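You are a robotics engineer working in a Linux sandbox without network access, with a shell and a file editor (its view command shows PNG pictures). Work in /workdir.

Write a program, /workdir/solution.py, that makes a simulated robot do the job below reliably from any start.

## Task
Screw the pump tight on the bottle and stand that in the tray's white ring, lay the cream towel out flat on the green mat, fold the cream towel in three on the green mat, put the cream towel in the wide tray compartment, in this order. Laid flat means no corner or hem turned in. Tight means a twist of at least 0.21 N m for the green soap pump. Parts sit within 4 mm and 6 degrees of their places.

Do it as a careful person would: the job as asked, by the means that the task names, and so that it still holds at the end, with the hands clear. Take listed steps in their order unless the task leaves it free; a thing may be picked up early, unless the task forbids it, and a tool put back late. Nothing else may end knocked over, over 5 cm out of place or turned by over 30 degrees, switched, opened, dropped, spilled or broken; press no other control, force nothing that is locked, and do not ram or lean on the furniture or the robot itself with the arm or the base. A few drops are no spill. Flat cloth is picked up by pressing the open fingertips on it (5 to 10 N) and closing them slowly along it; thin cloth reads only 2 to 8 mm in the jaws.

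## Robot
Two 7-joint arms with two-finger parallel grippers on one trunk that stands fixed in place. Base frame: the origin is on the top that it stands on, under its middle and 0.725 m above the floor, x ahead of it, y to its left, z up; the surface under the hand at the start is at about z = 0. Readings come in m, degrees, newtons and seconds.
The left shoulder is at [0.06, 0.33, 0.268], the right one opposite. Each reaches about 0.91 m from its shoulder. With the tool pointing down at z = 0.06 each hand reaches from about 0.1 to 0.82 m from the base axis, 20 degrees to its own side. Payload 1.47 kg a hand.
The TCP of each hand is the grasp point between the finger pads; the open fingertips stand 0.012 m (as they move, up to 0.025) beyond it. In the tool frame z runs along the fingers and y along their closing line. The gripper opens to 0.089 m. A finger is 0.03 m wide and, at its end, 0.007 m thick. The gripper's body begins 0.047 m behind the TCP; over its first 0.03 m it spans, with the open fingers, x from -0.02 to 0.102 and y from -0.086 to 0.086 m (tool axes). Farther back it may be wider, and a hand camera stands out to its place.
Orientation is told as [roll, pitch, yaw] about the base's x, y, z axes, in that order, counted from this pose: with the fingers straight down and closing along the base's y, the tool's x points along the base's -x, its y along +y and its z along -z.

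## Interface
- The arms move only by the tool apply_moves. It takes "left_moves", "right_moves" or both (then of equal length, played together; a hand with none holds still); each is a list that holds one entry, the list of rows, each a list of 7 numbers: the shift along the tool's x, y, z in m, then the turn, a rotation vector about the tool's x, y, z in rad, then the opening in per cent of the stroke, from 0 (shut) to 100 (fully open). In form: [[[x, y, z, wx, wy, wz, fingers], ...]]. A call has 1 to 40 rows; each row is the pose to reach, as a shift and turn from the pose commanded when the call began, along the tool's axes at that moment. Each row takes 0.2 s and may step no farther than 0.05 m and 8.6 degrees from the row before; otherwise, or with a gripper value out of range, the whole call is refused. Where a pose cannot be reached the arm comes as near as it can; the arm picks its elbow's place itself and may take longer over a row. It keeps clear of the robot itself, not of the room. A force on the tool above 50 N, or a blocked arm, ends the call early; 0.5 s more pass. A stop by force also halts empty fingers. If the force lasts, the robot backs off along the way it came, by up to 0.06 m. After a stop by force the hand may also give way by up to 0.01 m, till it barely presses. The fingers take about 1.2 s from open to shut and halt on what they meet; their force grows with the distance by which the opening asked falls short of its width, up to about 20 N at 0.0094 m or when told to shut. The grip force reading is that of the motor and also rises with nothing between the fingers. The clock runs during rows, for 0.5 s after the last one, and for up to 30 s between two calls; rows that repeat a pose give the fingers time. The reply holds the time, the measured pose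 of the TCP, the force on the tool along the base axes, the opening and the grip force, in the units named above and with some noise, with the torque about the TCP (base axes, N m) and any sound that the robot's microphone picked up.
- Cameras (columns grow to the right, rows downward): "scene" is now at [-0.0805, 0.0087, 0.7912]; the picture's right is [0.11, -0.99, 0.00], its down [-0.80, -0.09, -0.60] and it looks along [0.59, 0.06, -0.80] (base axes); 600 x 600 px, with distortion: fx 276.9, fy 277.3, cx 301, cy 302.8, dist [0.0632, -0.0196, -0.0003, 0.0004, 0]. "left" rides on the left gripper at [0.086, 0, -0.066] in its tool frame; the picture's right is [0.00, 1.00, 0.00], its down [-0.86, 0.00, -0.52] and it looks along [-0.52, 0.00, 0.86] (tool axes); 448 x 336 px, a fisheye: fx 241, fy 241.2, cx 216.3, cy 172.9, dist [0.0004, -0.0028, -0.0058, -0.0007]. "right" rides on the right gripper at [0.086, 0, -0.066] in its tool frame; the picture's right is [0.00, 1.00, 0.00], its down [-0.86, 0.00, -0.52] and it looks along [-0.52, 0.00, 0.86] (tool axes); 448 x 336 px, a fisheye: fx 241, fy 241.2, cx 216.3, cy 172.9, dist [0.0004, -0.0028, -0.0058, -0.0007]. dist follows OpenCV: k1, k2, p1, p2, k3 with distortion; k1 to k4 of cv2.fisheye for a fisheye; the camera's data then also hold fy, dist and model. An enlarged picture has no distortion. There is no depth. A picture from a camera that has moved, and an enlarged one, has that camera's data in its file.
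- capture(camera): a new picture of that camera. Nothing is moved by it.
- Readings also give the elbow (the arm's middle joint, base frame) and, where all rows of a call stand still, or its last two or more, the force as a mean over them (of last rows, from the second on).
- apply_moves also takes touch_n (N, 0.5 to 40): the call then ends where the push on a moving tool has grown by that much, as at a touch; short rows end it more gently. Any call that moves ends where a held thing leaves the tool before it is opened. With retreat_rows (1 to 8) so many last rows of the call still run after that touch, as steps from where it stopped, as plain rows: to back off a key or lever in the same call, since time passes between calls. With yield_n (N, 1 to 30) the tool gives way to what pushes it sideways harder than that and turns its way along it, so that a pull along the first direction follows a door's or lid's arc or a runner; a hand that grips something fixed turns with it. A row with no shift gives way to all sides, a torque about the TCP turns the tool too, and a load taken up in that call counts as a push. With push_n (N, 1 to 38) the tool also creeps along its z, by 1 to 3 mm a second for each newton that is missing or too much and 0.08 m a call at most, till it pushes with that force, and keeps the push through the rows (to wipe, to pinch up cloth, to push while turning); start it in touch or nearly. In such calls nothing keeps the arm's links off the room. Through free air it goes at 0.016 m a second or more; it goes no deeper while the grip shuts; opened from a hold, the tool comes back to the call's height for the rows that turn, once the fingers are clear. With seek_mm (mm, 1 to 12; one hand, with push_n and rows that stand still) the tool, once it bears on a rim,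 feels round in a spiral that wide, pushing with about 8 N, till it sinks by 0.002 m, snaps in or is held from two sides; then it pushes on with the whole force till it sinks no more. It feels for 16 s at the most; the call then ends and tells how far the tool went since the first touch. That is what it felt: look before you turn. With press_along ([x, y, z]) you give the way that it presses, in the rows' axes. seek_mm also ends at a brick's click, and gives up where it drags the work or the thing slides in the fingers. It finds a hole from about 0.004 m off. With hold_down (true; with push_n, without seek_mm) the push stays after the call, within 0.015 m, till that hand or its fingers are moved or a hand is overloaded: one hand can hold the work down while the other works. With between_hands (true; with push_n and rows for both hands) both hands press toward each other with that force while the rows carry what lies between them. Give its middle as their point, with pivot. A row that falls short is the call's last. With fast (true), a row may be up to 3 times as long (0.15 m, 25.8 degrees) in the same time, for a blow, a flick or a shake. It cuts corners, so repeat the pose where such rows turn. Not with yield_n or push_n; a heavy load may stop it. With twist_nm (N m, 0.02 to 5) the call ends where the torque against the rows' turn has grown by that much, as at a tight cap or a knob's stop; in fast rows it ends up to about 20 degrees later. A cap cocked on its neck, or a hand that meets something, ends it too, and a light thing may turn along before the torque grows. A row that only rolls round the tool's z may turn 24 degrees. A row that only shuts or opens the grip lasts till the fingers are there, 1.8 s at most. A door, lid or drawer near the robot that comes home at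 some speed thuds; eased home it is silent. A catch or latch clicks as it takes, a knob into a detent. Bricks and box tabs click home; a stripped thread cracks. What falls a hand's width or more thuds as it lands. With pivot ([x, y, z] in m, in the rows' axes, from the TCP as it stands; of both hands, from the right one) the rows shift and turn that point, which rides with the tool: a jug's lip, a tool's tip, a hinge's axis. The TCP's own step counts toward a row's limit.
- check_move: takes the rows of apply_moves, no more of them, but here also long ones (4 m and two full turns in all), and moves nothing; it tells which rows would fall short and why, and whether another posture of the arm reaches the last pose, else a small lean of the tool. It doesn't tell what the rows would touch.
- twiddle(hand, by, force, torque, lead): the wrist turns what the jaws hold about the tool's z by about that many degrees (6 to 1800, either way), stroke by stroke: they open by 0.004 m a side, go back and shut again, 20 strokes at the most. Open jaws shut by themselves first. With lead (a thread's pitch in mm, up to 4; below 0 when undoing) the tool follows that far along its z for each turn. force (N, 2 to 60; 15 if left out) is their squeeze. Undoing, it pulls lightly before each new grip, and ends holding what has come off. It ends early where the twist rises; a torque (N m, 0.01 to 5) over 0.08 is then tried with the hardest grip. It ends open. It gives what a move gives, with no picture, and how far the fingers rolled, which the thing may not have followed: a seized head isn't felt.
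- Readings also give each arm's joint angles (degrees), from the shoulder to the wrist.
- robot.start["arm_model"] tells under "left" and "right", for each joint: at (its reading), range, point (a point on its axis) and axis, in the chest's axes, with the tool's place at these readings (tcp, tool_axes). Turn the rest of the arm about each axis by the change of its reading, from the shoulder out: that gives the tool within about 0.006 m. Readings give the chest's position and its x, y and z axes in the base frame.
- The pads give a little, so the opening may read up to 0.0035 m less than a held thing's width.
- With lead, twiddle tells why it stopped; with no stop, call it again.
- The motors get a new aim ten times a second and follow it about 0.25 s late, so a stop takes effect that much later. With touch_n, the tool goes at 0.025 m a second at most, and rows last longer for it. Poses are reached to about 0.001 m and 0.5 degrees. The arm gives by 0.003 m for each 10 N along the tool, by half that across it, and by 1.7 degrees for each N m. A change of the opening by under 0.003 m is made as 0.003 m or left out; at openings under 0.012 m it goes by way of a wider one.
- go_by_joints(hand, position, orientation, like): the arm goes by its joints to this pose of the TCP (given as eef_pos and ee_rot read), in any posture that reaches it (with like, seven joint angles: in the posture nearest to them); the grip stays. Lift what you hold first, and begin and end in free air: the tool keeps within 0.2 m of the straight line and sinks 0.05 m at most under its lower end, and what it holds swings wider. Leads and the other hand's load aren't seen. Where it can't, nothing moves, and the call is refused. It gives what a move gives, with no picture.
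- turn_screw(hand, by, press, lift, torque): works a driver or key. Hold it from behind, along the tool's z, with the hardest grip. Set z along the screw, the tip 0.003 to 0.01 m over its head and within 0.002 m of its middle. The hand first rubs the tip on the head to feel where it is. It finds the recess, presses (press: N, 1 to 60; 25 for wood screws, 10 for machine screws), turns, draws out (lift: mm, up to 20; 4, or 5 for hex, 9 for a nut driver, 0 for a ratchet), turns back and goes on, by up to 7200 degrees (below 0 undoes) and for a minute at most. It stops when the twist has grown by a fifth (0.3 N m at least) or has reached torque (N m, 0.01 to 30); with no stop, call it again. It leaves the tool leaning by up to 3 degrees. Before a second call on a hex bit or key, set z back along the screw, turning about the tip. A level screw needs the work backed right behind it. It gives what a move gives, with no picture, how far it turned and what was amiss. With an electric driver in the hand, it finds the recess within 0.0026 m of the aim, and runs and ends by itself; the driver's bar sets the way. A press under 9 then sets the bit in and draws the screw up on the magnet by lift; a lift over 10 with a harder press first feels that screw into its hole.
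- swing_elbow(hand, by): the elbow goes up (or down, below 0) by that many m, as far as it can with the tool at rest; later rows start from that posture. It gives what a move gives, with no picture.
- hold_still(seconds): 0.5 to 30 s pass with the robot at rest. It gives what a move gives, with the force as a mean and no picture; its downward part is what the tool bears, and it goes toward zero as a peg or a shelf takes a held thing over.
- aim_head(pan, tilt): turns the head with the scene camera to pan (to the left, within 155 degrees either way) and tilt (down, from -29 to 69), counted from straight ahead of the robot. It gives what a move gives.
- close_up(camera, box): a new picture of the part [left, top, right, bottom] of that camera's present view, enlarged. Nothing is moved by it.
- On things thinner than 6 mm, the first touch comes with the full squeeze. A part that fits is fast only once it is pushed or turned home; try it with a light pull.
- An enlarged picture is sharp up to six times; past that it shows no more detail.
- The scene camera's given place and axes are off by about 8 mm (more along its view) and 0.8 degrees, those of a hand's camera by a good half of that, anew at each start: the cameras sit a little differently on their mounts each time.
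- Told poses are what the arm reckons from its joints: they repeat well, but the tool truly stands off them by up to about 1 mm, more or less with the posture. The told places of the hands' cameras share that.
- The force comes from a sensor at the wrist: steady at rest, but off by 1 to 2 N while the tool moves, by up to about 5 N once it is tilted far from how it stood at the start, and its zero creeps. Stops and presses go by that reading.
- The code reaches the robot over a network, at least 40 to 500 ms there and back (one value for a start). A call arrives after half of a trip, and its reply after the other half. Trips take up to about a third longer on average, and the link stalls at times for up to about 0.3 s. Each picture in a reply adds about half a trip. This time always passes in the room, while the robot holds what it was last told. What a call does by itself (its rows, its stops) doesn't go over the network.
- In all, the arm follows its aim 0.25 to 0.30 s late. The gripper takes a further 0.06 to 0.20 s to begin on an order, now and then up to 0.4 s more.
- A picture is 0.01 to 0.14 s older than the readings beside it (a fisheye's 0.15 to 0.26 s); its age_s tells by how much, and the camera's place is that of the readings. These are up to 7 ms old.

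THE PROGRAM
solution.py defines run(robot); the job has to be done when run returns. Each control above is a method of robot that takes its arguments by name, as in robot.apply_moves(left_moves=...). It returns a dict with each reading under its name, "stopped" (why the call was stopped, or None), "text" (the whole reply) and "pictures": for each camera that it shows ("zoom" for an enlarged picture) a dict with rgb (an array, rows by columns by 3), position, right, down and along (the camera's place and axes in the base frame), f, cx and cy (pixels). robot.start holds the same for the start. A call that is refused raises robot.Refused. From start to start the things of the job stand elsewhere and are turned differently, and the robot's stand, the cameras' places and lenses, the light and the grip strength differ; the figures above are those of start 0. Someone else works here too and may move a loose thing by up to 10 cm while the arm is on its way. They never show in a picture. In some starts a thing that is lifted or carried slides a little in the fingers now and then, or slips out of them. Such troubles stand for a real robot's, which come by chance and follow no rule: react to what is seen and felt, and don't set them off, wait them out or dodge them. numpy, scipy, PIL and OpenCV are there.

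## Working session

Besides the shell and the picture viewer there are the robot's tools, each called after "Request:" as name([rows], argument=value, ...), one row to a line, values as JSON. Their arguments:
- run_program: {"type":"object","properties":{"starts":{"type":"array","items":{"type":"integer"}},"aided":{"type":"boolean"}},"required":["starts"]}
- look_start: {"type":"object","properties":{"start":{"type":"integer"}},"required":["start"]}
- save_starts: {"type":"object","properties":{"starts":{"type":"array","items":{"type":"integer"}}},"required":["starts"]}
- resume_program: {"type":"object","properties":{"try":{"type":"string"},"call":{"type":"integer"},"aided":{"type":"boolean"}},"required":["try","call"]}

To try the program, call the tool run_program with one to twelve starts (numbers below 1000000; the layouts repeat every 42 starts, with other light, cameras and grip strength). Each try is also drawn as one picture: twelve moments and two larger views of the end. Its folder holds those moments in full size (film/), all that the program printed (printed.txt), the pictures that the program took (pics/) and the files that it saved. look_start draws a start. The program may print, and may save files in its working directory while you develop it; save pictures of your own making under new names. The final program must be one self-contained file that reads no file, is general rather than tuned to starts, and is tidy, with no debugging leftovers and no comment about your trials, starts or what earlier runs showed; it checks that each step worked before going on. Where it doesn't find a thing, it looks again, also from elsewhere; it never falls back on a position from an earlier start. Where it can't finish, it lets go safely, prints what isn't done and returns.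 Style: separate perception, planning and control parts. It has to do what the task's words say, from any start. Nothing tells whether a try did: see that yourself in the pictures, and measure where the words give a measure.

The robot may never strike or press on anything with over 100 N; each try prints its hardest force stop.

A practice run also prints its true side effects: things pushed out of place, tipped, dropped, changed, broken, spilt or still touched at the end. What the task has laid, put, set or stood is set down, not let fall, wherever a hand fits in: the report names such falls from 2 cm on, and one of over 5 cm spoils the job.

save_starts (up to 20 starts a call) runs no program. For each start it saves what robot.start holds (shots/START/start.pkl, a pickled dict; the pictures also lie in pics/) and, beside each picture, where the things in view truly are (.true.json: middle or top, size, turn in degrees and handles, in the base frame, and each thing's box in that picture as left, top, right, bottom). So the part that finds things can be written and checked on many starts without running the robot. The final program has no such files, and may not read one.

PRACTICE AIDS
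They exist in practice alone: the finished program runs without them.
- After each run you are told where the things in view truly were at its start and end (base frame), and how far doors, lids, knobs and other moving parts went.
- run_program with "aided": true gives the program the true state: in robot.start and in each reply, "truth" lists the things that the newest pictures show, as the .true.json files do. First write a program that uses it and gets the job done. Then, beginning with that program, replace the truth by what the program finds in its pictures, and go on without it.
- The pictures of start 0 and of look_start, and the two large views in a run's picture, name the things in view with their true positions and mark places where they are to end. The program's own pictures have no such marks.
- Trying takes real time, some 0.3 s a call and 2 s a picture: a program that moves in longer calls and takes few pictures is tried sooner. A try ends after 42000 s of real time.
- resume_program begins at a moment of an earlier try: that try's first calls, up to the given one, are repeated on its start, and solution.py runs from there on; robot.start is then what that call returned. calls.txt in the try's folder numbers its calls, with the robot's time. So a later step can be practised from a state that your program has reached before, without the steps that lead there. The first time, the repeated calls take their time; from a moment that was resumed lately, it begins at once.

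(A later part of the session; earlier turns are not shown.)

```bash
cd /workdir; ls; ls src dev; wc -l src/*.py dev/*.py; cat mk.sh
```

```text
__pycache__
dev
geo.py
m1.py
mk.sh
mont.py
pics
runs
s2.py
shots
solution.py
src
start0
survey.py
tile.py
v
dev:
e1.py
e2.py
e3.py
e4.py
e5.py
e6.py
e7.py
e8.py
e9.py
fmt.py
hooks.py
kin0.py
lib0.py
off.py
ov.py
track_test.py

src:
00_head.py
10_geom.py
20_pic.py
21_scene.py
22_pump_see.py
24_towel_see.py
30_arm.py
35_plan.py
36_pump_plan.py
37_cloth_plan.py
40_rig.py
45_eyes.py
50_pump.py
60_towel.py
    31 src/00_head.py
    83 src/10_geom.py
   107 src/20_pic.py
   109 src/21_scene.py
   127 src/22_pump_see.py
   145 src/24_towel_see.py
   117 src/30_arm.py
   152 src/35_plan.py
   107 src/36_pump_plan.py
    75 src/37_cloth_plan.py
   135 src/40_rig.py
   140 src/45_eyes.py
   294 src/50_pump.py
   126 src/60_towel.py
    23 dev/e1.py
    23 dev/e2.py
    17 dev/e3.py
    26 dev/e4.py
    80 dev/e5.py
    82 dev/e6.py
    24 dev/e7.py
    60 dev/e8.py
    15 dev/e9.py
     9 dev/fmt.py
    48 dev/hooks.py
    15 dev/kin0.py
    96 dev/lib0.py
    42 dev/off.py
    18 dev/ov.py
    22 dev/track_test.py
  2348 total
#!/bin/bash
# mk.sh experiment.py : library + hooks + experiment
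cd /workdir; cat src/[0-8]*.py dev/hooks.py "$@" > solution.py; python3 -m py_compile solution.py && date
```

```bash
cd /workdir; cat src/00_head.py src/10_geom.py src/20_pic.py src/21_scene.py
```

```text
"""Screws the pump on the bottle, stands it in the ring, then flattens, folds and stows the towel.

Parts, in this order: geometry, perception, planning, control, and the job itself.
Lengths are in metres; angles are in degrees, except for joint vectors (radians).
"""
import itertools

import cv2
import numpy as np
from scipy import ndimage, optimize
from scipy.spatial.transform import Rotation

HANDS = ("left", "right")
OTHER = {"left": "right", "right": "left"}
SIDE = {"left": 1.0, "right": -1.0}
UP = np.array([0.0, 0.0, 1.0])
TOOL_DOWN = np.diag([-1.0, 1.0, -1.0])
STROKE = 0.089
TOWEL_SIZE = np.array([0.41, 0.245])
CAMERA_IN_TOOL = np.array([0.086, 0.0, -0.066])
SIGHT_PITCH = 17.0          # from the tool's z to the middle of the view that the fingers leave free


class Failure(Exception):
    """A step could not be done."""


class Mishap(Failure):
    """An attempt went wrong in a way that a fresh look and another attempt may mend."""


# ---------------------------------------------------------------- geometry

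def unit(v):
    v = np.asarray(v, float)
    return v / np.linalg.norm(v, axis=-1, keepdims=True)


def at_height(point, z):
    return np.array([point[0], point[1], z], float)


def heading(yaw):
    return np.array([np.cos(np.radians(yaw)), np.sin(np.radians(yaw)), 0.0])


def bearing(v):
    return float(np.degrees(np.arctan2(v[1], v[0])))


def wrap(angle, period=360.0):
    return (angle + period / 2) % period - period / 2


def turn(axis, angle):
    return Rotation.from_rotvec(unit(axis) * angle, degrees=True).as_matrix()


def tool(yaw, lean=0.0, towards=None):
    """Tool axes with the fingers down and the camera facing `yaw`; `lean` tips the fingers that way, or `towards`."""
    return turn(heading((yaw if towards is None else towards) + 90), -lean) @ turn(UP, yaw) @ TOOL_DOWN


def axes_from_reading(angles):
    return Rotation.from_euler("xyz", angles, degrees=True).as_matrix() @ TOOL_DOWN


def reading_from_axes(axes):
    return Rotation.from_matrix(axes @ TOOL_DOWN.T).as_euler("xyz", degrees=True)


def viewpoint(target, yaw, distance, depression=90.0):
    """Tool pose from which the hand's camera looks at a target."""
    axes = tool(yaw, 90.0 - depression - SIGHT_PITCH)
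    sight = tool(yaw, 90.0 - depression)[:, 2]
    return np.asarray(target) - sight * distance - axes @ CAMERA_IN_TOOL, axes


class Box:
    """A level rectangle; its first side runs along `yaw`."""

    def __init__(self, centre, yaw, size):
        self.centre, self.yaw, self.size = at_height(centre, 0.0), float(yaw), np.asarray(size, float)
        self.along, self.across = heading(yaw), heading(yaw + 90)

    def local(self, points):
        offset = np.asarray(points)[..., :2] - self.centre[:2]
        return np.stack([offset @ self.along[:2], offset @ self.across[:2]], -1)

    def world(self, u, v, z=0.0):
        u, v = np.asarray(u, float)[..., None], np.asarray(v, float)[..., None]
        return self.centre + u * self.along + v * self.across + z * UP

    def corners(self, z=0.0):
        return self.world(np.array([1, -1, -1, 1]) * self.size[0] / 2, np.array([1, 1, -1, -1]) * self.size[1] / 2, z)

    def distance(self, points):
        """Level distance to the outline, negative inside."""
        excess = np.abs(self.local(points)) - self.size / 2
        return np.linalg.norm(np.maximum(excess, 0), axis=-1) + np.minimum(excess.max(-1), 0)


def steps_between(a, b, step, step_angle):
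    angle = np.degrees(Rotation.from_matrix(a[1].T @ b[1]).magnitude())
    return max(1, int(np.ceil(max(np.linalg.norm(b[0] - a[0]) / step, angle / step_angle) - 1e-6)))


def interpolate(a, b, count):
    """`count` poses from just after pose a up to pose b."""
    spin = Rotation.from_matrix(a[1].T @ b[1]).as_rotvec()
    return [(a[0] + (b[0] - a[0]) * t, a[1] @ Rotation.from_rotvec(spin * t).as_matrix())
            for t in np.arange(1, count + 1) / count]


# ---------------------------------------------------------------- perception: pictures

# Hues of the surfaces under neutral light, as log(red / green) and log(blue / green).
MAT, TABLE, TRAY, TOWEL, WHITE, PUMP, OTHER_HUE = range(7)
HUES = np.array([(-0.42, -0.22), (-0.20, 0.16), (0.155, -0.345), (0.03, -0.125), (0.0, 0.01), (-1.0, -0.9)])


def hue_of(rgb):
    level = np.log(np.asarray(rgb, np.float32) + 3.0)
    return np.stack([level[..., 0] - level[..., 1], level[..., 2] - level[..., 1]], -1)


def colour_cast(pictures):
    """The shift of hue that the light and a camera add, judged from the mat, the table and the tray."""
    pixels = np.concatenate([cv2.blur(p.rgb, (5, 5))[::3, ::3].reshape(-1, 3) for p in pictures])
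    hues = hue_of(pixels[pixels.max(-1) > 35])
    counts = np.histogram2d(*hues.T, bins=200, range=[[-1.005, 0.995]] * 2)[0]
    density = np.sqrt(ndimage.gaussian_filter(counts, 2.5))
    shifts = np.stack(np.indices((57, 57)), -1).reshape(-1, 2) * 0.01 - 0.28
    mat, table, tray = (ndimage.map_coordinates(density, ((shifts + HUES[k] + 1) * 100).T, order=1) for k in (MAT, TABLE, TRAY))
    return shifts[np.argmax(np.sqrt(mat * table) + 0.3 * tray)]


class Picture:
    """A picture with its camera."""

    def __init__(self, data, cast=(0.0, 0.0)):
        self.data, self.cast = data, np.asarray(cast, np.float32)
        self.rgb, self.f = data["rgb"], data["f"]
        self.position = np.asarray(data["position"], float)
        self.axes = np.array([data["right"], data["down"], data["along"]], float).T
        self.focal = np.array([data["f"], data.get("fy", data["f"])])
        self.middle = np.array([data["cx"], data["cy"]])
        self.dist, self.fisheye = data.get("dist"), data.get("model") == "fisheye"

    def placed(self, position, axes):
        place = {"position": position, "right": axes[:, 0], "down": axes[:, 1], "along": axes[:, 2]}
        return Picture({**self.data, **place}, self.cast)

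    def carried(self, change, shift):
        """The same camera after a rigid motion."""
        return self.placed(change @ self.position + shift, change @ self.axes)

    def project(self, points):
        x, y, z = np.moveaxis((np.asarray(points, float) - self.position) @ self.axes, -1, 0)
        k = self.dist
        if self.fisheye:
            radius = np.hypot(x, y) + 1e-12
            angle = np.arctan2(radius, z)
            square = np.minimum(angle, 1.3) ** 2
            scale = angle * (1 + square * (k[0] + square * (k[1] + square * (k[2] + square * k[3])))) / radius
            u, v = x * scale, y * scale
        else:
            u, v = x / np.maximum(z, 1e-3), y / np.maximum(z, 1e-3)
            if k is not None:
                square = np.minimum(u * u + v * v, 2.5)
                scale = 1 + square * (k[0] + square * (k[1] + square * k[4]))
                u, v = (u * scale + 2 * k[2] * u * v + k[3] * (square + 2 * u * u),
                        v * scale + 2 * k[3] * u * v + k[2] * (square + 2 * v * v))
        return np.stack([u, v], -1) * self.focal + self.middle

    def sample(self, points, image=None):
        """Values seen at a grid of points; zero where they are out of view."""
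        uv = np.clip(self.project(points), -1e4, 1e4).astype(np.float32)
        image = self.rgb.astype(np.float32) if image is None else image
        return cv2.remap(image, uv[..., 0], uv[..., 1], cv2.INTER_LINEAR)

    def hues(self, colours):
        return hue_of(colours) - self.cast

    def surfaces(self, colours):
        """Which surface each colour belongs to."""
        hues = self.hues(colours)
        distance = np.linalg.norm(hues[..., None, :] - HUES, axis=-1)
        kind = np.where((distance.min(-1) < 0.16) & (colours.max(-1) > 24), distance.argmin(-1), OTHER_HUE)
        return np.where((hues[..., 0] < -0.62) & (hues[..., 1] < -0.55) & (colours[..., 1] > 18), PUMP, kind)


class TopView:
    """A picture laid on a level plane: rows run along x, columns along y."""

    def __init__(self, picture, centre, radius, cell, height=0.0):
        self.picture, self.cell = picture, cell
        ticks = np.arange(-round(radius / cell), round(radius / cell) + 1) * cell
        self.origin = np.array([centre[0] + ticks[0], centre[1] + ticks[0], height])
        self.points = self.place(np.stack(np.indices((len(ticks), len(ticks))), -1))
        self.colours = picture.sample(self.points, cv2.GaussianBlur(picture.rgb.astype(np.float32), (0, 0), 0.8))
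        self.kind = picture.surfaces(self.colours)

    def place(self, cells):
        cells = np.asarray(cells, float)
        return self.origin + np.concatenate([cells * self.cell, 0 * cells[..., :1]], -1)

    def at(self, field, points):
        cells = (np.asarray(points)[..., :2] - self.origin[:2]) / self.cell
        return ndimage.map_coordinates(field, np.moveaxis(cells, -1, 0), order=1)


def behind_balls(eye, points, balls):
    """Which points have one of the balls (x, y, z, radius) between them and the eye."""
    sight, hidden = unit(points - eye).astype(np.float32), np.zeros(points.shape[:-1], bool)
    for ball in balls:
        offset = ball[:3] - eye
        hidden |= sight @ offset.astype(np.float32) > np.sqrt(max(offset @ offset - ball[3] ** 2, 0.0))
    return hidden


# ---------------------------------------------------------------- perception: the mat, the tray and the cameras

MAT_SIZE = np.array([0.5, 0.4])
TRAY_SIZE = np.array([0.26, 0.32])
TRAY_HEIGHT = 0.02
TRAY_FLOOR = 0.005
MOUNT_ERROR = {"scene": (0.008, 0.014), "left": (0.0045, 0.008), "right": (0.0045, 0.008)}
ARM_ERROR = (0.0005, 0.001)


def find_rectangle(pictures, size, height, inside, outside):
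    """The rectangle that best parts one surface from those around it, and the share of it that was seen."""
    cell, votes = 0.005, 0.0
    for picture in pictures:
        view = TopView(picture, [0.35, 0.0], 0.8, cell, height)
        votes = votes + np.float32(view.kind == inside) - np.float32(np.isin(view.kind, outside))
    votes = np.clip(votes, -1, 1).astype(np.float32)
    offsets = np.stack(np.indices((141, 141)), -1) * cell - 0.35
    found = []
    for yaw in range(0, 180, 3):
        depth = Box([0, 0], yaw, size).distance(offsets)
        shape = np.float32(depth < 0) - np.float32((depth >= 0) & (depth < 0.03))
        score = cv2.filter2D(votes, -1, shape, borderType=cv2.BORDER_CONSTANT)
        found.append((score.max(), yaw, np.unravel_index(score.argmax(), score.shape)))
    _, yaw, peak = max(found)
    box = Box(view.place(peak), yaw, size)
    return box, float(np.mean(votes[box.distance(view.points) < 0]))


def sides(box):
    """Middle, outward normal and length of each side."""
    return [(box.centre + sign * normal * depth / 2, sign * normal, length) for sign in (1, -1)
            for normal, depth, length in ((box.along, *box.size), (box.across, *box.size[::-1]))]


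def edge_points(picture, middle, normal, length, reach, inside, outside):
    """Points along a side, within `reach` of it, where one surface gives way to another."""
    along = np.linspace(-0.5, 0.5, 31)[:, None, None] * (length - 0.035) * np.cross(UP, normal)
    across = np.linspace(-1, 1, 61)[:, None] * (reach + 0.008) * normal
    grid = middle + along + across
    colours = sum(picture.sample(grid + np.cross(UP, normal) * shift) for shift in (-0.003, 0, 0.003)) / 3
    kind, span, points = picture.surfaces(colours), int(round(30 * 0.008 / (reach + 0.008))), []
    for row, kinds, line in zip(colours, kind, grid):
        fit = np.cumsum(kinds == inside) - np.cumsum(np.isin(kinds, outside))
        k = int(np.mean(np.flatnonzero(fit == fit.max())))
        if not span <= k < len(row) - span:
            continue
        before, after = slice(k - span, k - span // 2), slice(k + span // 2 + 1, k + span + 1)
        if np.all(kinds[before] == inside) and np.all(np.isin(kinds[after], outside)):
            a, b = row[before].mean(0), row[after].mean(0)
            share = (row[k - span:k + span + 1] - b) @ (a - b) / ((a - b) @ (a - b))
            points.append(line[k - span] + (line[1] - line[0]) * (share.sum() - 0.5))
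    return np.array(points).reshape(-1, 3)


def corrected(picture, mount, error):
    """The picture with its camera shifted and turned by an error that is given in the mount's axes."""
    change = Rotation.from_rotvec(mount @ error[3:]).as_matrix()
    return picture.placed(picture.position + mount @ error[:3], change @ picture.axes)


def calibrate(shots, mat):
    """Fits the mat's place and each camera's mounting error to the mat's edges in (camera, mount, picture) shots."""
    cameras = list(MOUNT_ERROR)
    spread = np.concatenate([[0.05, 0.05, 5.0]] + [np.repeat(MOUNT_ERROR[c], 3) for c in cameras]
                            + [np.repeat(ARM_ERROR, 3)] * len(shots))

    def unpack(x):
        x = x * spread
        errors = x[3:].reshape(-1, 6)
        placed = [corrected(picture, mount, errors[cameras.index(camera)] + errors[3 + i])
                  for i, (camera, mount, picture) in enumerate(shots)]
        return Box(mat.centre[:2] + x[:2], mat.yaw + x[2], mat.size), dict(zip(cameras, errors)), placed

    def misses(x, rays):
        box, _, placed = unpack(x)
        out = [x]
        for picture, seen in zip(placed, rays):
            for (middle, normal, _), ray in zip(sides(box), seen):
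                plane = unit(np.cross(middle - picture.position, np.cross(UP, normal)))
                miss = ray @ picture.axes.T @ plane / 0.0012
                out.append(miss / (1 + miss ** 2 / 4) ** 0.35)
        return np.concatenate(out)

    x = np.zeros(len(spread))
    for reach in (0.035, 0.012, 0.006):
        box, _, placed = unpack(x)
        rays = [[unit(edge_points(p, *side, reach, MAT, [TABLE]) - p.position) @ p.axes for side in sides(box)]
                for p in placed]
        x = optimize.least_squares(misses, x, args=(rays,), max_nfev=12).x
    return unpack(x)[:2]


def refine_tray(pictures, tray):
    """Fits the tray to its outline, which is the top of a wall seen from within and the foot of one seen from outside."""
    for reach in (0.016, 0.006):
        rows, misses = [np.diag([0.02, 0.02, 0.002])], [np.zeros(3)]
        for picture, (middle, normal, length) in itertools.product(pictures, sides(tray)):
            height = 0.0 if (picture.position - middle) @ normal > 0 else TRAY_HEIGHT
            points = edge_points(picture, middle + UP * height, normal, length - 0.02, reach, TRAY, [MAT, TABLE])
            lever = np.cross(points - tray.centre, normal)[:, 2]
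            rows.append(np.column_stack([np.tile(normal[:2], (len(points), 1)), lever]))
            misses.append((points - middle) @ normal)
        rows, misses = np.vstack(rows), np.concatenate(misses)
        step = optimize.least_squares(lambda x: rows @ x - misses, np.zeros(3), loss="soft_l1", f_scale=0.001).x
        tray = Box(tray.centre[:2] + step[:2], tray.yaw + np.degrees(step[2]), tray.size)
    return tray
```

```bash
cd /workdir; cat src/22_pump_see.py src/24_towel_see.py src/30_arm.py
```

```text
# ---------------------------------------------------------------- perception: the pump, the bottle and the ring

def hoop(radius, height, out=0.0):
    angles = np.linspace(0, 2 * np.pi, 24, endpoint=False)
    return np.column_stack([out + radius * np.cos(angles), radius * np.sin(angles), np.full(24, height)])


# The pump's green parts as convex shapes, from the collar's middle: x along the nozzle, z up the stem.
PUMP_PARTS = [np.vstack([hoop(*h) for h in part]) for part in (
    [(0.0145, -0.0085), (0.0145, 0.006), (0.012, 0.0085)],
    [(0.0065, 0.024), (0.0065, 0.033)],
    [(0.0085, 0.032), (0.0085, 0.038), (0.006, 0.0405), (0.003, 0.034, 0.029), (0.003, 0.038, 0.029)])]
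PUMP_GREEN_MIDDLE = np.array([0.003, 0.0, 0.013])
COLLAR_RADIUS = 0.0145
BOTTLE_RADIUS = 0.025
NECK_HEIGHT = 0.091
# White circles: radius, how far beside it the white has ended, and height over the floor that they stand on.
NECK_CIRCLE = (0.0116, 0.0035, NECK_HEIGHT)
BASE_CIRCLE = (0.0205, 0.005, 0.004)
RING_CIRCLE = (0.029, 0.0045, 0.007)
RING_IN_TRAY = np.array([-0.0925, -0.0695])
COMPARTMENT_IN_TRAY = np.array([0.035, 0.0])
COMPARTMENT_SIZE = np.array([0.178, 0.306])


class Pump:
    """The middle of the pump's collar, and its axes: nozzle, side, stem."""

    def __init__(self, collar, axes, match=0.0):
        self.collar, self.axes, self.match = collar, axes, match
        self.nozzle, self.stem = axes[:, 0], axes[:, 2]
        self.upright = self.stem[2] > 0.7

    def moved(self, change):
        return Pump(self.collar + self.axes @ change[:3], self.axes @ Rotation.from_rotvec(change[3:], degrees=True).as_matrix())


class PumpView:
    """Matches the pump's shape to the green in a picture."""

    def __init__(self, picture):
        self.picture = picture
        colours = cv2.GaussianBlur(picture.rgb.astype(np.float32), (0, 0), 1.0)
        hues, lit = picture.hues(colours), colours.max(-1) > 16
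        green = lit & (hues.max(-1) < -0.42)
        ground = np.isin(picture.surfaces(colours), (MAT, TABLE, TRAY)) | (lit & (hues[..., 0] > 0.1))
        self.evidence = np.where(green, 1.0, np.where(ground, -1.0, -0.1)).astype(np.float32)
        self.green = max(green.sum(), 1)

    def match(self, pump):
        shape = np.zeros(self.evidence.shape, np.uint8)
        for part in PUMP_PARTS:
            outline = np.clip(self.picture.project(pump.collar + part @ pump.axes.T), -2e3, 2e3)
            cv2.fillConvexPoly(shape, cv2.convexHull(np.round(outline * 16).astype(np.int32)), 1, shift=4)
        area = cv2.countNonZero(shape)
        return cv2.mean(self.evidence, shape)[0] * area / self.green

    def find(self, spot, floor, with_bottle):
        """The pump that is seen towards a spot: lying on the floor, or upright on the bottle."""
        lying = [(floor + (BOTTLE_RADIUS if with_bottle else COLLAR_RADIUS),
                  np.column_stack([heading(yaw + 90) * side, UP * side, heading(yaw)]))
                 for yaw in range(0, 360, 15) for side in (1, -1)]
        upright = [(floor + NECK_HEIGHT, turn(UP, yaw)) for yaw in range(0, 360, 15)]
        eye, fits = self.picture.position, []
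        for poses, spread in ((lying, (0.005, 0.001, 0.005, 4, 10, 25)), (upright, (0.005, 0.005, 0.002, 2, 2, 20))):
            guesses = []
            for height, axes in poses:
                middle = axes @ PUMP_GREEN_MIDDLE
                guesses.append(Pump(eye + (spot - eye) * (height + middle[2] - eye[2]) / (spot[2] - eye[2]) - middle, axes))
            fits += [fit_pump([self], guess, spread) for guess in sorted(guesses, key=self.match)[-2:]]
        return max(fits, key=lambda pump: pump.match)


def fit_pump(views, guess, spread):
    """The best match about a guess; `spread` tells how far off that may be, along and about its own axes."""
    def match(x):
        pump = guess.moved(x * spread)
        return np.mean([view.match(pump) for view in views])
    best = np.zeros(6)
    for size in (0.8, 0.25):
        options = {"initial_simplex": best + size * np.eye(7, 6), "xatol": 0.015, "fatol": 3e-4, "maxfev": 350}
        best = optimize.minimize(lambda x: 0.004 * x @ x - match(x), best, method="Nelder-Mead", options=options).x
    pump = guess.moved(best * spread)
    return Pump(pump.collar, pump.axes, match(best))


def green_spots(picture, centre, radius):
    """Where there are green patches of about the pump's size, the nearest to the centre first."""
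    view = TopView(picture, centre, radius, 0.002, 0.02)
    green = ndimage.binary_opening(view.kind == PUMP)
    labels, count = ndimage.label(ndimage.binary_dilation(green, iterations=6))
    patches = [view.points[green & (labels == k + 1)] for k in range(count)]
    spots = [patch.mean(0) for patch in patches if 2.5e-4 < len(patch) * view.cell ** 2 < 6e-3]
    return sorted(spots, key=lambda spot: np.linalg.norm(spot - centre))


def find_circles(picture, centre, reach, circles):
    """Where white circles stand one above the other within reach of a point, and how plainly they show."""
    neutral = picture.rgb / np.exp([picture.cast[0], 0.0, picture.cast[1]])
    light = cv2.GaussianBlur(np.log(neutral.min(-1) + 10).astype(np.float32), (0, 0), 0.7)
    spokes = np.array([heading(yaw) for yaw in range(0, 360, 15)])
    offsets = [(radius + np.array([-width, 0, width]))[:, None, None] * spokes + UP * height for radius, width, height in circles]

    def contrast(inner, on, outer):
        ridge = np.sort(np.minimum(on - inner, on - outer) + 0.25 * (2 * on - inner - outer), axis=0)
        return ridge[2:-6].mean(0)
    cell, margin, count = 0.0012, 30, 2 * int(reach / 0.0012) + 1
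    ticks = (np.arange(count + 2 * margin) - count // 2 - margin) * cell
    grid, scores = centre + np.stack(np.broadcast_arrays(ticks[:, None], ticks[None, :], 0.0), -1), 0.0
    for rims in offsets:
        plane = picture.sample(grid + UP * rims[0, 0, 2], light)
        cells = margin + np.round(rims[..., :2] / cell).astype(int)
        scores = scores + contrast(*(np.array([plane[i:i + count, j:j + count] for i, j in rim]) for rim in cells))
    middle = grid[margin:-margin, margin:-margin].reshape(-1, 3)[scores.argmax()]
    for step in (cell / 2, cell / 8):
        near = middle + np.array([(i, j, 0) for i in range(-4, 5) for j in range(-4, 5)]) * step
        scores = sum(contrast(*(picture.sample(rim[:, None] + near, light) for rim in rims)) for rims in offsets)
        middle = near[scores.argmax()]
    return middle, float(scores.max())


def oriented_tray(tray, ring):
    """The tray turned so that its wide compartment lies along its first axis, and set by its ring."""
    yaw = tray.yaw + (180 if tray.local(ring)[0] > 0 else 0)
    return Box(Box(ring, yaw, tray.size).world(*-RING_IN_TRAY), yaw, tray.size)


# ---------------------------------------------------------------- perception: the towel

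class Corner:
    """A point of the towel's outline; `inward` is the bearing that halves its angle."""

    def __init__(self, point, inward, angle=90.0, fault=0.0, index=0):
        self.point, self.inward, self.angle, self.fault, self.index = at_height(point, 0.0), inward, angle, fault, index

    def hem(self, sense):
        """The way in which the outline leaves the corner: forwards (1) or backwards (-1)."""
        return heading(self.inward - sense * self.angle / 2)


def fit_line(points):
    """Middle, direction and roughness of the line through level points."""
    middle = points.mean(0)
    _, spread, axes = np.linalg.svd(points[:, :2] - middle[:2], full_matrices=False)
    direction = at_height(axes[0], 0.0)
    return middle, direction * np.sign(direction @ (points[-1] - points[0])), spread[1] / np.sqrt(len(points))


class Outline:
    """The towel as seen from above: its area, its counter-clockwise outline and the corners on that."""

    STEP = 0.002

    def __init__(self, picture, centre, radius, hidden=None, height=0.004):
        self.view = view = TopView(picture, centre, radius, 0.0015, height)
        self.area, self.points, self.corners = 0.0, np.zeros((0, 3)), []
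        hues = picture.hues(cv2.GaussianBlur(view.colours, (0, 0), 1.0)) - HUES[TOWEL]
        bright = view.colours.max(-1) > 24
        cloth = bright & (hues[..., 0] > -0.19) & (hues[..., 0] < 0.12) & (np.abs(hues[..., 1] + 0.015) < 0.095)
        unseen = ~cloth & ~np.isin(view.kind, (MAT, TABLE, TRAY))
        if hidden is not None:
            unseen |= hidden(view.points)
            cloth &= ~unseen
        self.unseen = ndimage.binary_opening(unseen, iterations=4)
        labels, count = ndimage.label(ndimage.binary_opening(cloth, iterations=2))
        if not count:
            return
        cloth = labels == 1 + np.argmax(np.bincount(labels.ravel())[1:])
        hull = cv2.fillConvexPoly(np.zeros(cloth.shape, np.uint8), cv2.convexHull(np.argwhere(cloth)[:, ::-1].copy()), 1)
        self.mask = ndimage.binary_fill_holes(ndimage.binary_closing(cloth | (hull.astype(bool) & self.unseen), iterations=2))
        border = max(cv2.findContours(self.mask.astype(np.uint8), cv2.RETR_EXTERNAL, cv2.CHAIN_APPROX_NONE)[0], key=len)
        self.area = self.mask.sum() * view.cell ** 2
        if self.area > 0.001:
            self._trace(view.place(border[:, 0, ::-1]) * [1, 1, 0])
            self._find_corners()

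    def _trace(self, points):
        points = ndimage.gaussian_filter1d(points, 1.0, axis=0, mode="wrap")
        if np.cross(points, np.roll(points, -1, 0))[:, 2].sum() < 0:
            points = points[::-1]
        run = np.r_[0, np.cumsum(np.linalg.norm(np.diff(points, axis=0), axis=1))]
        self.points = np.stack([np.interp(np.arange(0, run[-1], self.STEP), run, p) for p in points.T], 1)

    def section(self, first, last):
        return self.points[np.arange(first, first + (last - first) % len(self.points) + 1) % len(self.points)]

    def _find_corners(self):
        ahead, behind = (np.roll(self.points, -k, 0) - self.points for k in (12, -12))
        angles = np.degrees(np.arctan2(np.cross(ahead, behind)[:, 2], np.sum(ahead * behind, 1))) % 360
        doubtful = ndimage.binary_dilation(self.unseen, iterations=5).astype(np.float32)
        for i in np.flatnonzero((angles == ndimage.minimum_filter1d(angles, 17, mode="wrap")) & (angles < 140)):
            (a, back, rough_a), (b, on, rough_b) = fit_line(self.section(i - 20, i - 3)[::-1]), fit_line(self.section(i + 3, i + 20))
            angle = (bearing(back) - bearing(on)) % 360
            tip = self.points[i]
            meeting = a + back * np.cross(b - a, on)[2] / (np.cross(back, on)[2] + 1e-9)
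            blunt = min(np.linalg.norm(meeting - tip), 0.02)
            fault = np.sqrt(((angle - 87) / 24) ** 2 + (rough_a ** 2 + rough_b ** 2) / 0.0016 ** 2 + (blunt / 0.007) ** 2)
            fault += 3 * self.view.at(doubtful, self.section(i - 6, i + 6)).max()
            point = meeting if blunt < 0.006 else tip
            self.corners.append(Corner(point, bearing(on) + angle / 2, angle, fault, i))

    def best_corners(self):
        """Corners in the order in which they are likely to be the towel's own: clean, and standing out."""
        middle = self.points.mean(0)
        return sorted(self.corners, key=lambda c: c.fault - 8 * np.linalg.norm(c.point - middle))

    def nearest(self, point, within):
        near = [c for c in self.corners if np.linalg.norm(c.point - at_height(point, 0)) < within]
        return min(near, key=lambda c: np.linalg.norm(c.point - at_height(point, 0)) + 0.004 * c.fault, default=None)

    def long_sides(self):
        """Pairs of corners with a whole long hem lying open between them, the cleanest first."""
        pairs = []
        for a, b in itertools.permutations(self.corners, 2):
            chord, hem = b.point - a.point, self.section(a.index, b.index)
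            length, bow = np.linalg.norm(chord), np.abs(np.cross(hem - a.point, unit(chord))[:, 2]).max()
            if abs(length - TOWEL_SIZE[0] + 0.01) < 0.04 and bow < 0.05 and len(hem) * self.STEP < TOWEL_SIZE[0] + 0.035:
                pairs.append((a.fault + b.fault + 30 * bow, a, b))
        return sorted(pairs, key=lambda pair: pair[0])

    def flaps(self):
        """Where the towel lies doubled along its diagonal: the notch, and for both flaps their tip and far corner."""
        tips = [c for c in self.corners if c.fault < 1.6]
        for a, b in sorted(itertools.permutations(tips, 2), key=lambda pair: pair[0].fault + pair[1].fault):
            chord, hem = b.point - a.point, self.section(a.index, b.index)
            depth = np.cross(unit(chord), hem - a.point)[:, 2]
            notch = hem[depth.argmax()]
            arms = np.linalg.norm(notch - a.point) + np.linalg.norm(notch - b.point)
            if 0.13 < np.linalg.norm(chord) < 0.3 and depth.max() > 0.025 and len(hem) * self.STEP < arms + 0.015:
                return notch, [(tip, self.far_end(tip.point, notch - tip.point)) for tip in (a, b)]
        return None

    def far_end(self, start, way):
        """The end of the towel that lies farthest from a point, roughly in a given direction."""
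        offsets = self.points - start
        index = int(np.argmax(np.linalg.norm(offsets, axis=1) + offsets @ unit(way)))
        tip = self.points[index]
        body = self.view.points[self.mask] * [1, 1, 0]
        inward = bearing(body[np.linalg.norm(body - tip, axis=1) < 0.06].mean(0) - tip)
        corner = self.nearest(tip, 0.012)
        return corner if corner and corner.fault < 1.6 else Corner(tip, inward, 60.0, 3.0, index)

    def rectangle(self):
        """The rectangle that fits the outline, its length first and pointing to the left."""
        (x, y), size, yaw = cv2.minAreaRect(self.points[:, :2].astype(np.float32) * 1000)
        box = Box([x / 1000, y / 1000], yaw, np.array(size) / 1000)
        for _ in range(3):
            local = box.local(self.points)
            excess = np.abs(local) - box.size / 2
            axis, rows = excess.argmax(1), np.arange(len(local))
            sign = np.sign(local[rows, axis])
            slopes = np.zeros((len(local), 5))
            slopes[rows, axis], slopes[rows, 2 + axis] = sign, 0.5
            slopes[:, 4] = -sign * np.where(axis == 0, local[:, 1], -local[:, 0])
            step = optimize.least_squares(lambda s: slopes @ s - excess.max(1), np.zeros(5), loss="soft_l1", f_scale=0.003).x
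            box = Box(box.world(*step[:2]), box.yaw + np.degrees(step[4]), box.size + step[2:4])
        yaw = box.yaw + (90 if box.size[1] > box.size[0] else 0)
        return Box(box.centre, 90 + wrap(yaw - 90, 180), np.sort(box.size)[::-1])


def hem_strength(picture, start, way):
    """How plainly a hem runs on across the cloth from a point, within some degrees of a direction."""
    light = np.log(cv2.GaussianBlur(picture.rgb.astype(np.float32), (0, 0), 1.0).sum(-1) + 10)
    along, across = np.arange(0.007, 0.04, 0.001)[:, None, None], np.arange(-0.009, 0.0091, 0.0005)[:, None]
    strengths = []
    for yaw in bearing(way) + np.arange(-12, 13, 3):
        strip = picture.sample(at_height(start, 0.008) + along * heading(yaw) + across * heading(yaw + 90), light)
        slope = ndimage.gaussian_filter1d(ndimage.uniform_filter1d(strip, 7, axis=0), 2.0, axis=1, order=1)
        strengths.append(np.abs(np.median(slope, axis=0))[6:-6].max())
    return max(strengths)


# ---------------------------------------------------------------- planning: the arms

# Balls that cover the right arm: (link, x, y, z, radius), from the shoulder with all joints at zero.
ARM_BALLS = np.array([
    (0, 0, 0, -0.235, 0.060), (0, 0, 0, -0.160, 0.052), (1, 0, 0, -0.080, 0.052), (1, 0, 0, 0.000, 0.058),
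    (2, 0, 0.085, 0.000, 0.055), (2, 0, 0.080, 0.105, 0.052), (2, 0, 0, 0.130, 0.055), (2, 0, 0, 0.210, 0.050),
    (3, 0.045, 0, 0.285, 0.062), (4, 0.050, -0.085, 0.293, 0.052), (4, -0.010, -0.075, 0.385, 0.050),
    (4, -0.025, 0, 0.420, 0.050), (4, -0.025, 0, 0.490, 0.046), (5, -0.025, -0.050, 0.555, 0.042),
    (5, -0.025, -0.055, 0.635, 0.044), (6, -0.025, 0.010, 0.635, 0.048), (6, -0.101, 0, 0.635, 0.048),
    (6, -0.101, 0, 0.705, 0.044)])
# Balls that cover a gripper and its camera: (x, y, z, radius) in the tool frame.
HAND_BALLS = np.array([
    (0, 0, -0.125, 0.040), (0, 0, -0.075, 0.030), (0.048, 0, -0.095, 0.022), (0.084, 0, -0.073, 0.024),
    (0, 0.050, -0.062, 0.022), (0, -0.050, -0.062, 0.022), (0, 0.025, -0.020, 0.017), (0, -0.025, -0.020, 0.017)])
BALL_RADII = np.r_[ARM_BALLS[:, 4], HAND_BALLS[:, 3]]
FIRST_HAND_BALL = len(ARM_BALLS)
FIRST_WRIST_BALL = FIRST_HAND_BALL - 4
FIRST_ELBOW_BALL = 8
# The head's pole with its bracket: (x, y, z, radius).
POLE_BALLS = np.array([(0, 0, 0.03, 0.045), (0, 0, 0.09, 0.04), (0.04, 0, 0.125, 0.026)]
                      + [(-0.01 - 0.17 * z, 0, z, 0.028) for z in np.arange(0.18, 0.7, 0.05)]
                      + [(-0.13, 0, 0.78, 0.09)])
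REST_POSTURE = np.radians([0, -32, 0, 118, 0, 94, 0])


def ball_gaps(a, radii_a, b, radii_b):
    """Smallest gap between two sets of balls; the leading axes are batches."""
    distance = np.linalg.norm(a[..., :, None, :] - b[..., None, :, :], axis=-1)
    return (distance - radii_a[:, None] - radii_b[None, :]).min(axis=(-1, -2))


class Arm:
    """Kinematics of one arm. Every method works on a batch of joint vectors."""

    def __init__(self, start, hand):
        model = start["arm_model"][hand]
        chest, origin = np.array(start["chest axes"]).T, np.array(start["chest position"])
        self.hand = hand
        self.limits = np.radians(model["range"])
        self.balls_at_zero = np.zeros((len(ARM_BALLS), 3))
        self._describe(np.array(model["point"]) @ chest.T + origin, np.array(model["axis"]) @ chest.T,
                       chest @ model["tcp"] + origin, chest @ np.array(model["tool_axes"]).T)
        tcp, axes, points, directions, _ = self.forward(-np.radians([model["at"]]))
        self._describe(points[0], directions[0], tcp[0], axes[0])
        self.shoulder = self.points[0]
        self.balls_at_zero = self.shoulder + ARM_BALLS[:, 1:4] * [1, -SIDE[hand], 1]

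    def _describe(self, points, directions, tcp, axes):
        self.points, self.directions, self.tcp = points, unit(directions), tcp
        self.axes = Rotation.from_matrix(axes).as_matrix()
        self.cross = np.array([np.cross(np.eye(3), d) for d in self.directions])

    def forward(self, q):
        """TCP, tool axes, joint points, joint axes and the frames of the links."""
        rotation, shift = np.tile(np.eye(3), (len(q), 1, 1)), np.zeros((len(q), 3))
        points, directions, frames = [], [], []
        for i, k in enumerate(self.cross):
            frames.append((rotation, shift))
            points.append(rotation @ self.points[i] + shift)
            directions.append(rotation @ self.directions[i])
            angle = q[:, i, None, None]
            rotation = rotation @ (np.eye(3) + np.sin(angle) * k + (1 - np.cos(angle)) * (k @ k))
            shift = points[-1] - rotation @ self.points[i]
        return rotation @ self.tcp + shift, rotation @ self.axes, np.stack(points, 1), np.stack(directions, 1), frames

    def balls(self, q):
        tcp, axes, _, _, frames = self.forward(q)
        arm = [frames[int(link)][0] @ centre + frames[int(link)][1]
               for link, centre in zip(ARM_BALLS[:, 0], self.balls_at_zero)]
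        hand = tcp[:, None] + HAND_BALLS[:, :3] @ axes.transpose(0, 2, 1)
        return np.concatenate([np.stack(arm, 1), hand], 1)

    def solve(self, q, position, axes, rounds):
        """Least joint motion from q towards a pose; gives the joints and the miss that is left."""
        for _ in range(rounds):
            tcp, now, points, directions, _ = self.forward(q)
            spin = Rotation.from_matrix(axes @ now.transpose(0, 2, 1)).as_rotvec()
            error = np.concatenate([position - tcp, 0.25 * spin], 1)
            jacobian = np.concatenate([np.cross(directions, tcp[:, None] - points), 0.25 * directions], 2)
            gram = jacobian.transpose(0, 2, 1) @ jacobian + 2e-4 * np.eye(6)
            change = (jacobian @ np.linalg.solve(gram, error[..., None]))[..., 0]
            q = q + change / np.maximum(1.0, np.abs(change).max(1, keepdims=True) / 0.5)
        return q, np.linalg.norm(error, axis=1)

    def postures(self, positions, axes):
        """Postures with the elbow swung variously for each pose, and the pose that each belongs to."""
        swings = np.radians([-100, -70, -40, -15, 15, 40, 70, 100])
        owner = np.repeat(np.arange(len(positions)), len(swings))
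        swing = np.tile(swings, len(positions))
        positions, axes = positions[owner], axes[owner]
        wrist = positions - 0.2 * axes[:, :, 2] - self.shoulder
        sense = self.directions[0, 2]
        azimuth = np.arctan2(wrist[:, 1], wrist[:, 0])
        roll = np.arctan2(axes[:, 1, 0], axes[:, 0, 0]) - azimuth
        far = np.clip((np.linalg.norm(wrist[:, :2], axis=1) - 0.3) / 0.35, 0, 1)
        q = np.stack([sense * (azimuth + swing * (1 - 0.7 * far)), -0.6 + 1.2 * far, -sense * swing * 0.8,
                      2.3 - 1.5 * far, 0 * far, 1.3 + 0 * far, -sense * wrap(roll, 2 * np.pi)], 1)
        q, miss = self.solve(q, positions, axes, 24)
        q = wrap(q, 2 * np.pi)
        good = (miss < 1e-3) & (self.room_in_joints(q) > 0.03) & (np.abs(q[:, 4]) < 2.6)
        return q[good], owner[good]

    def room_in_joints(self, q):
        room = np.minimum(q - self.limits[:, 0], self.limits[:, 1] - q)
        return np.minimum(room.min(1), q[:, 3] - 0.12)

    def clearance(self, balls):
        """Smallest gap of the arm to itself, the pole and the table."""
        radii, elbow, wrist, hand = BALL_RADII, FIRST_ELBOW_BALL, FIRST_WRIST_BALL, FIRST_HAND_BALL
        gaps = [ball_gaps(balls[:, wrist:], radii[wrist:], balls[:, :elbow], radii[:elbow]),
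                ball_gaps(balls[:, hand:], radii[hand:], balls[:, elbow:wrist + 2], radii[elbow:wrist + 2]) + 0.01,
                ball_gaps(balls[:, 4:], radii[4:], POLE_BALLS[:, :3], POLE_BALLS[:, 3]),
                (balls[:, 4:hand, 2] - radii[4:hand]).min(1) - 0.01,
                (balls[:, hand:-2, 2] - radii[hand:-2]).min(1) + 0.005]
        return np.min(gaps, axis=0)
```

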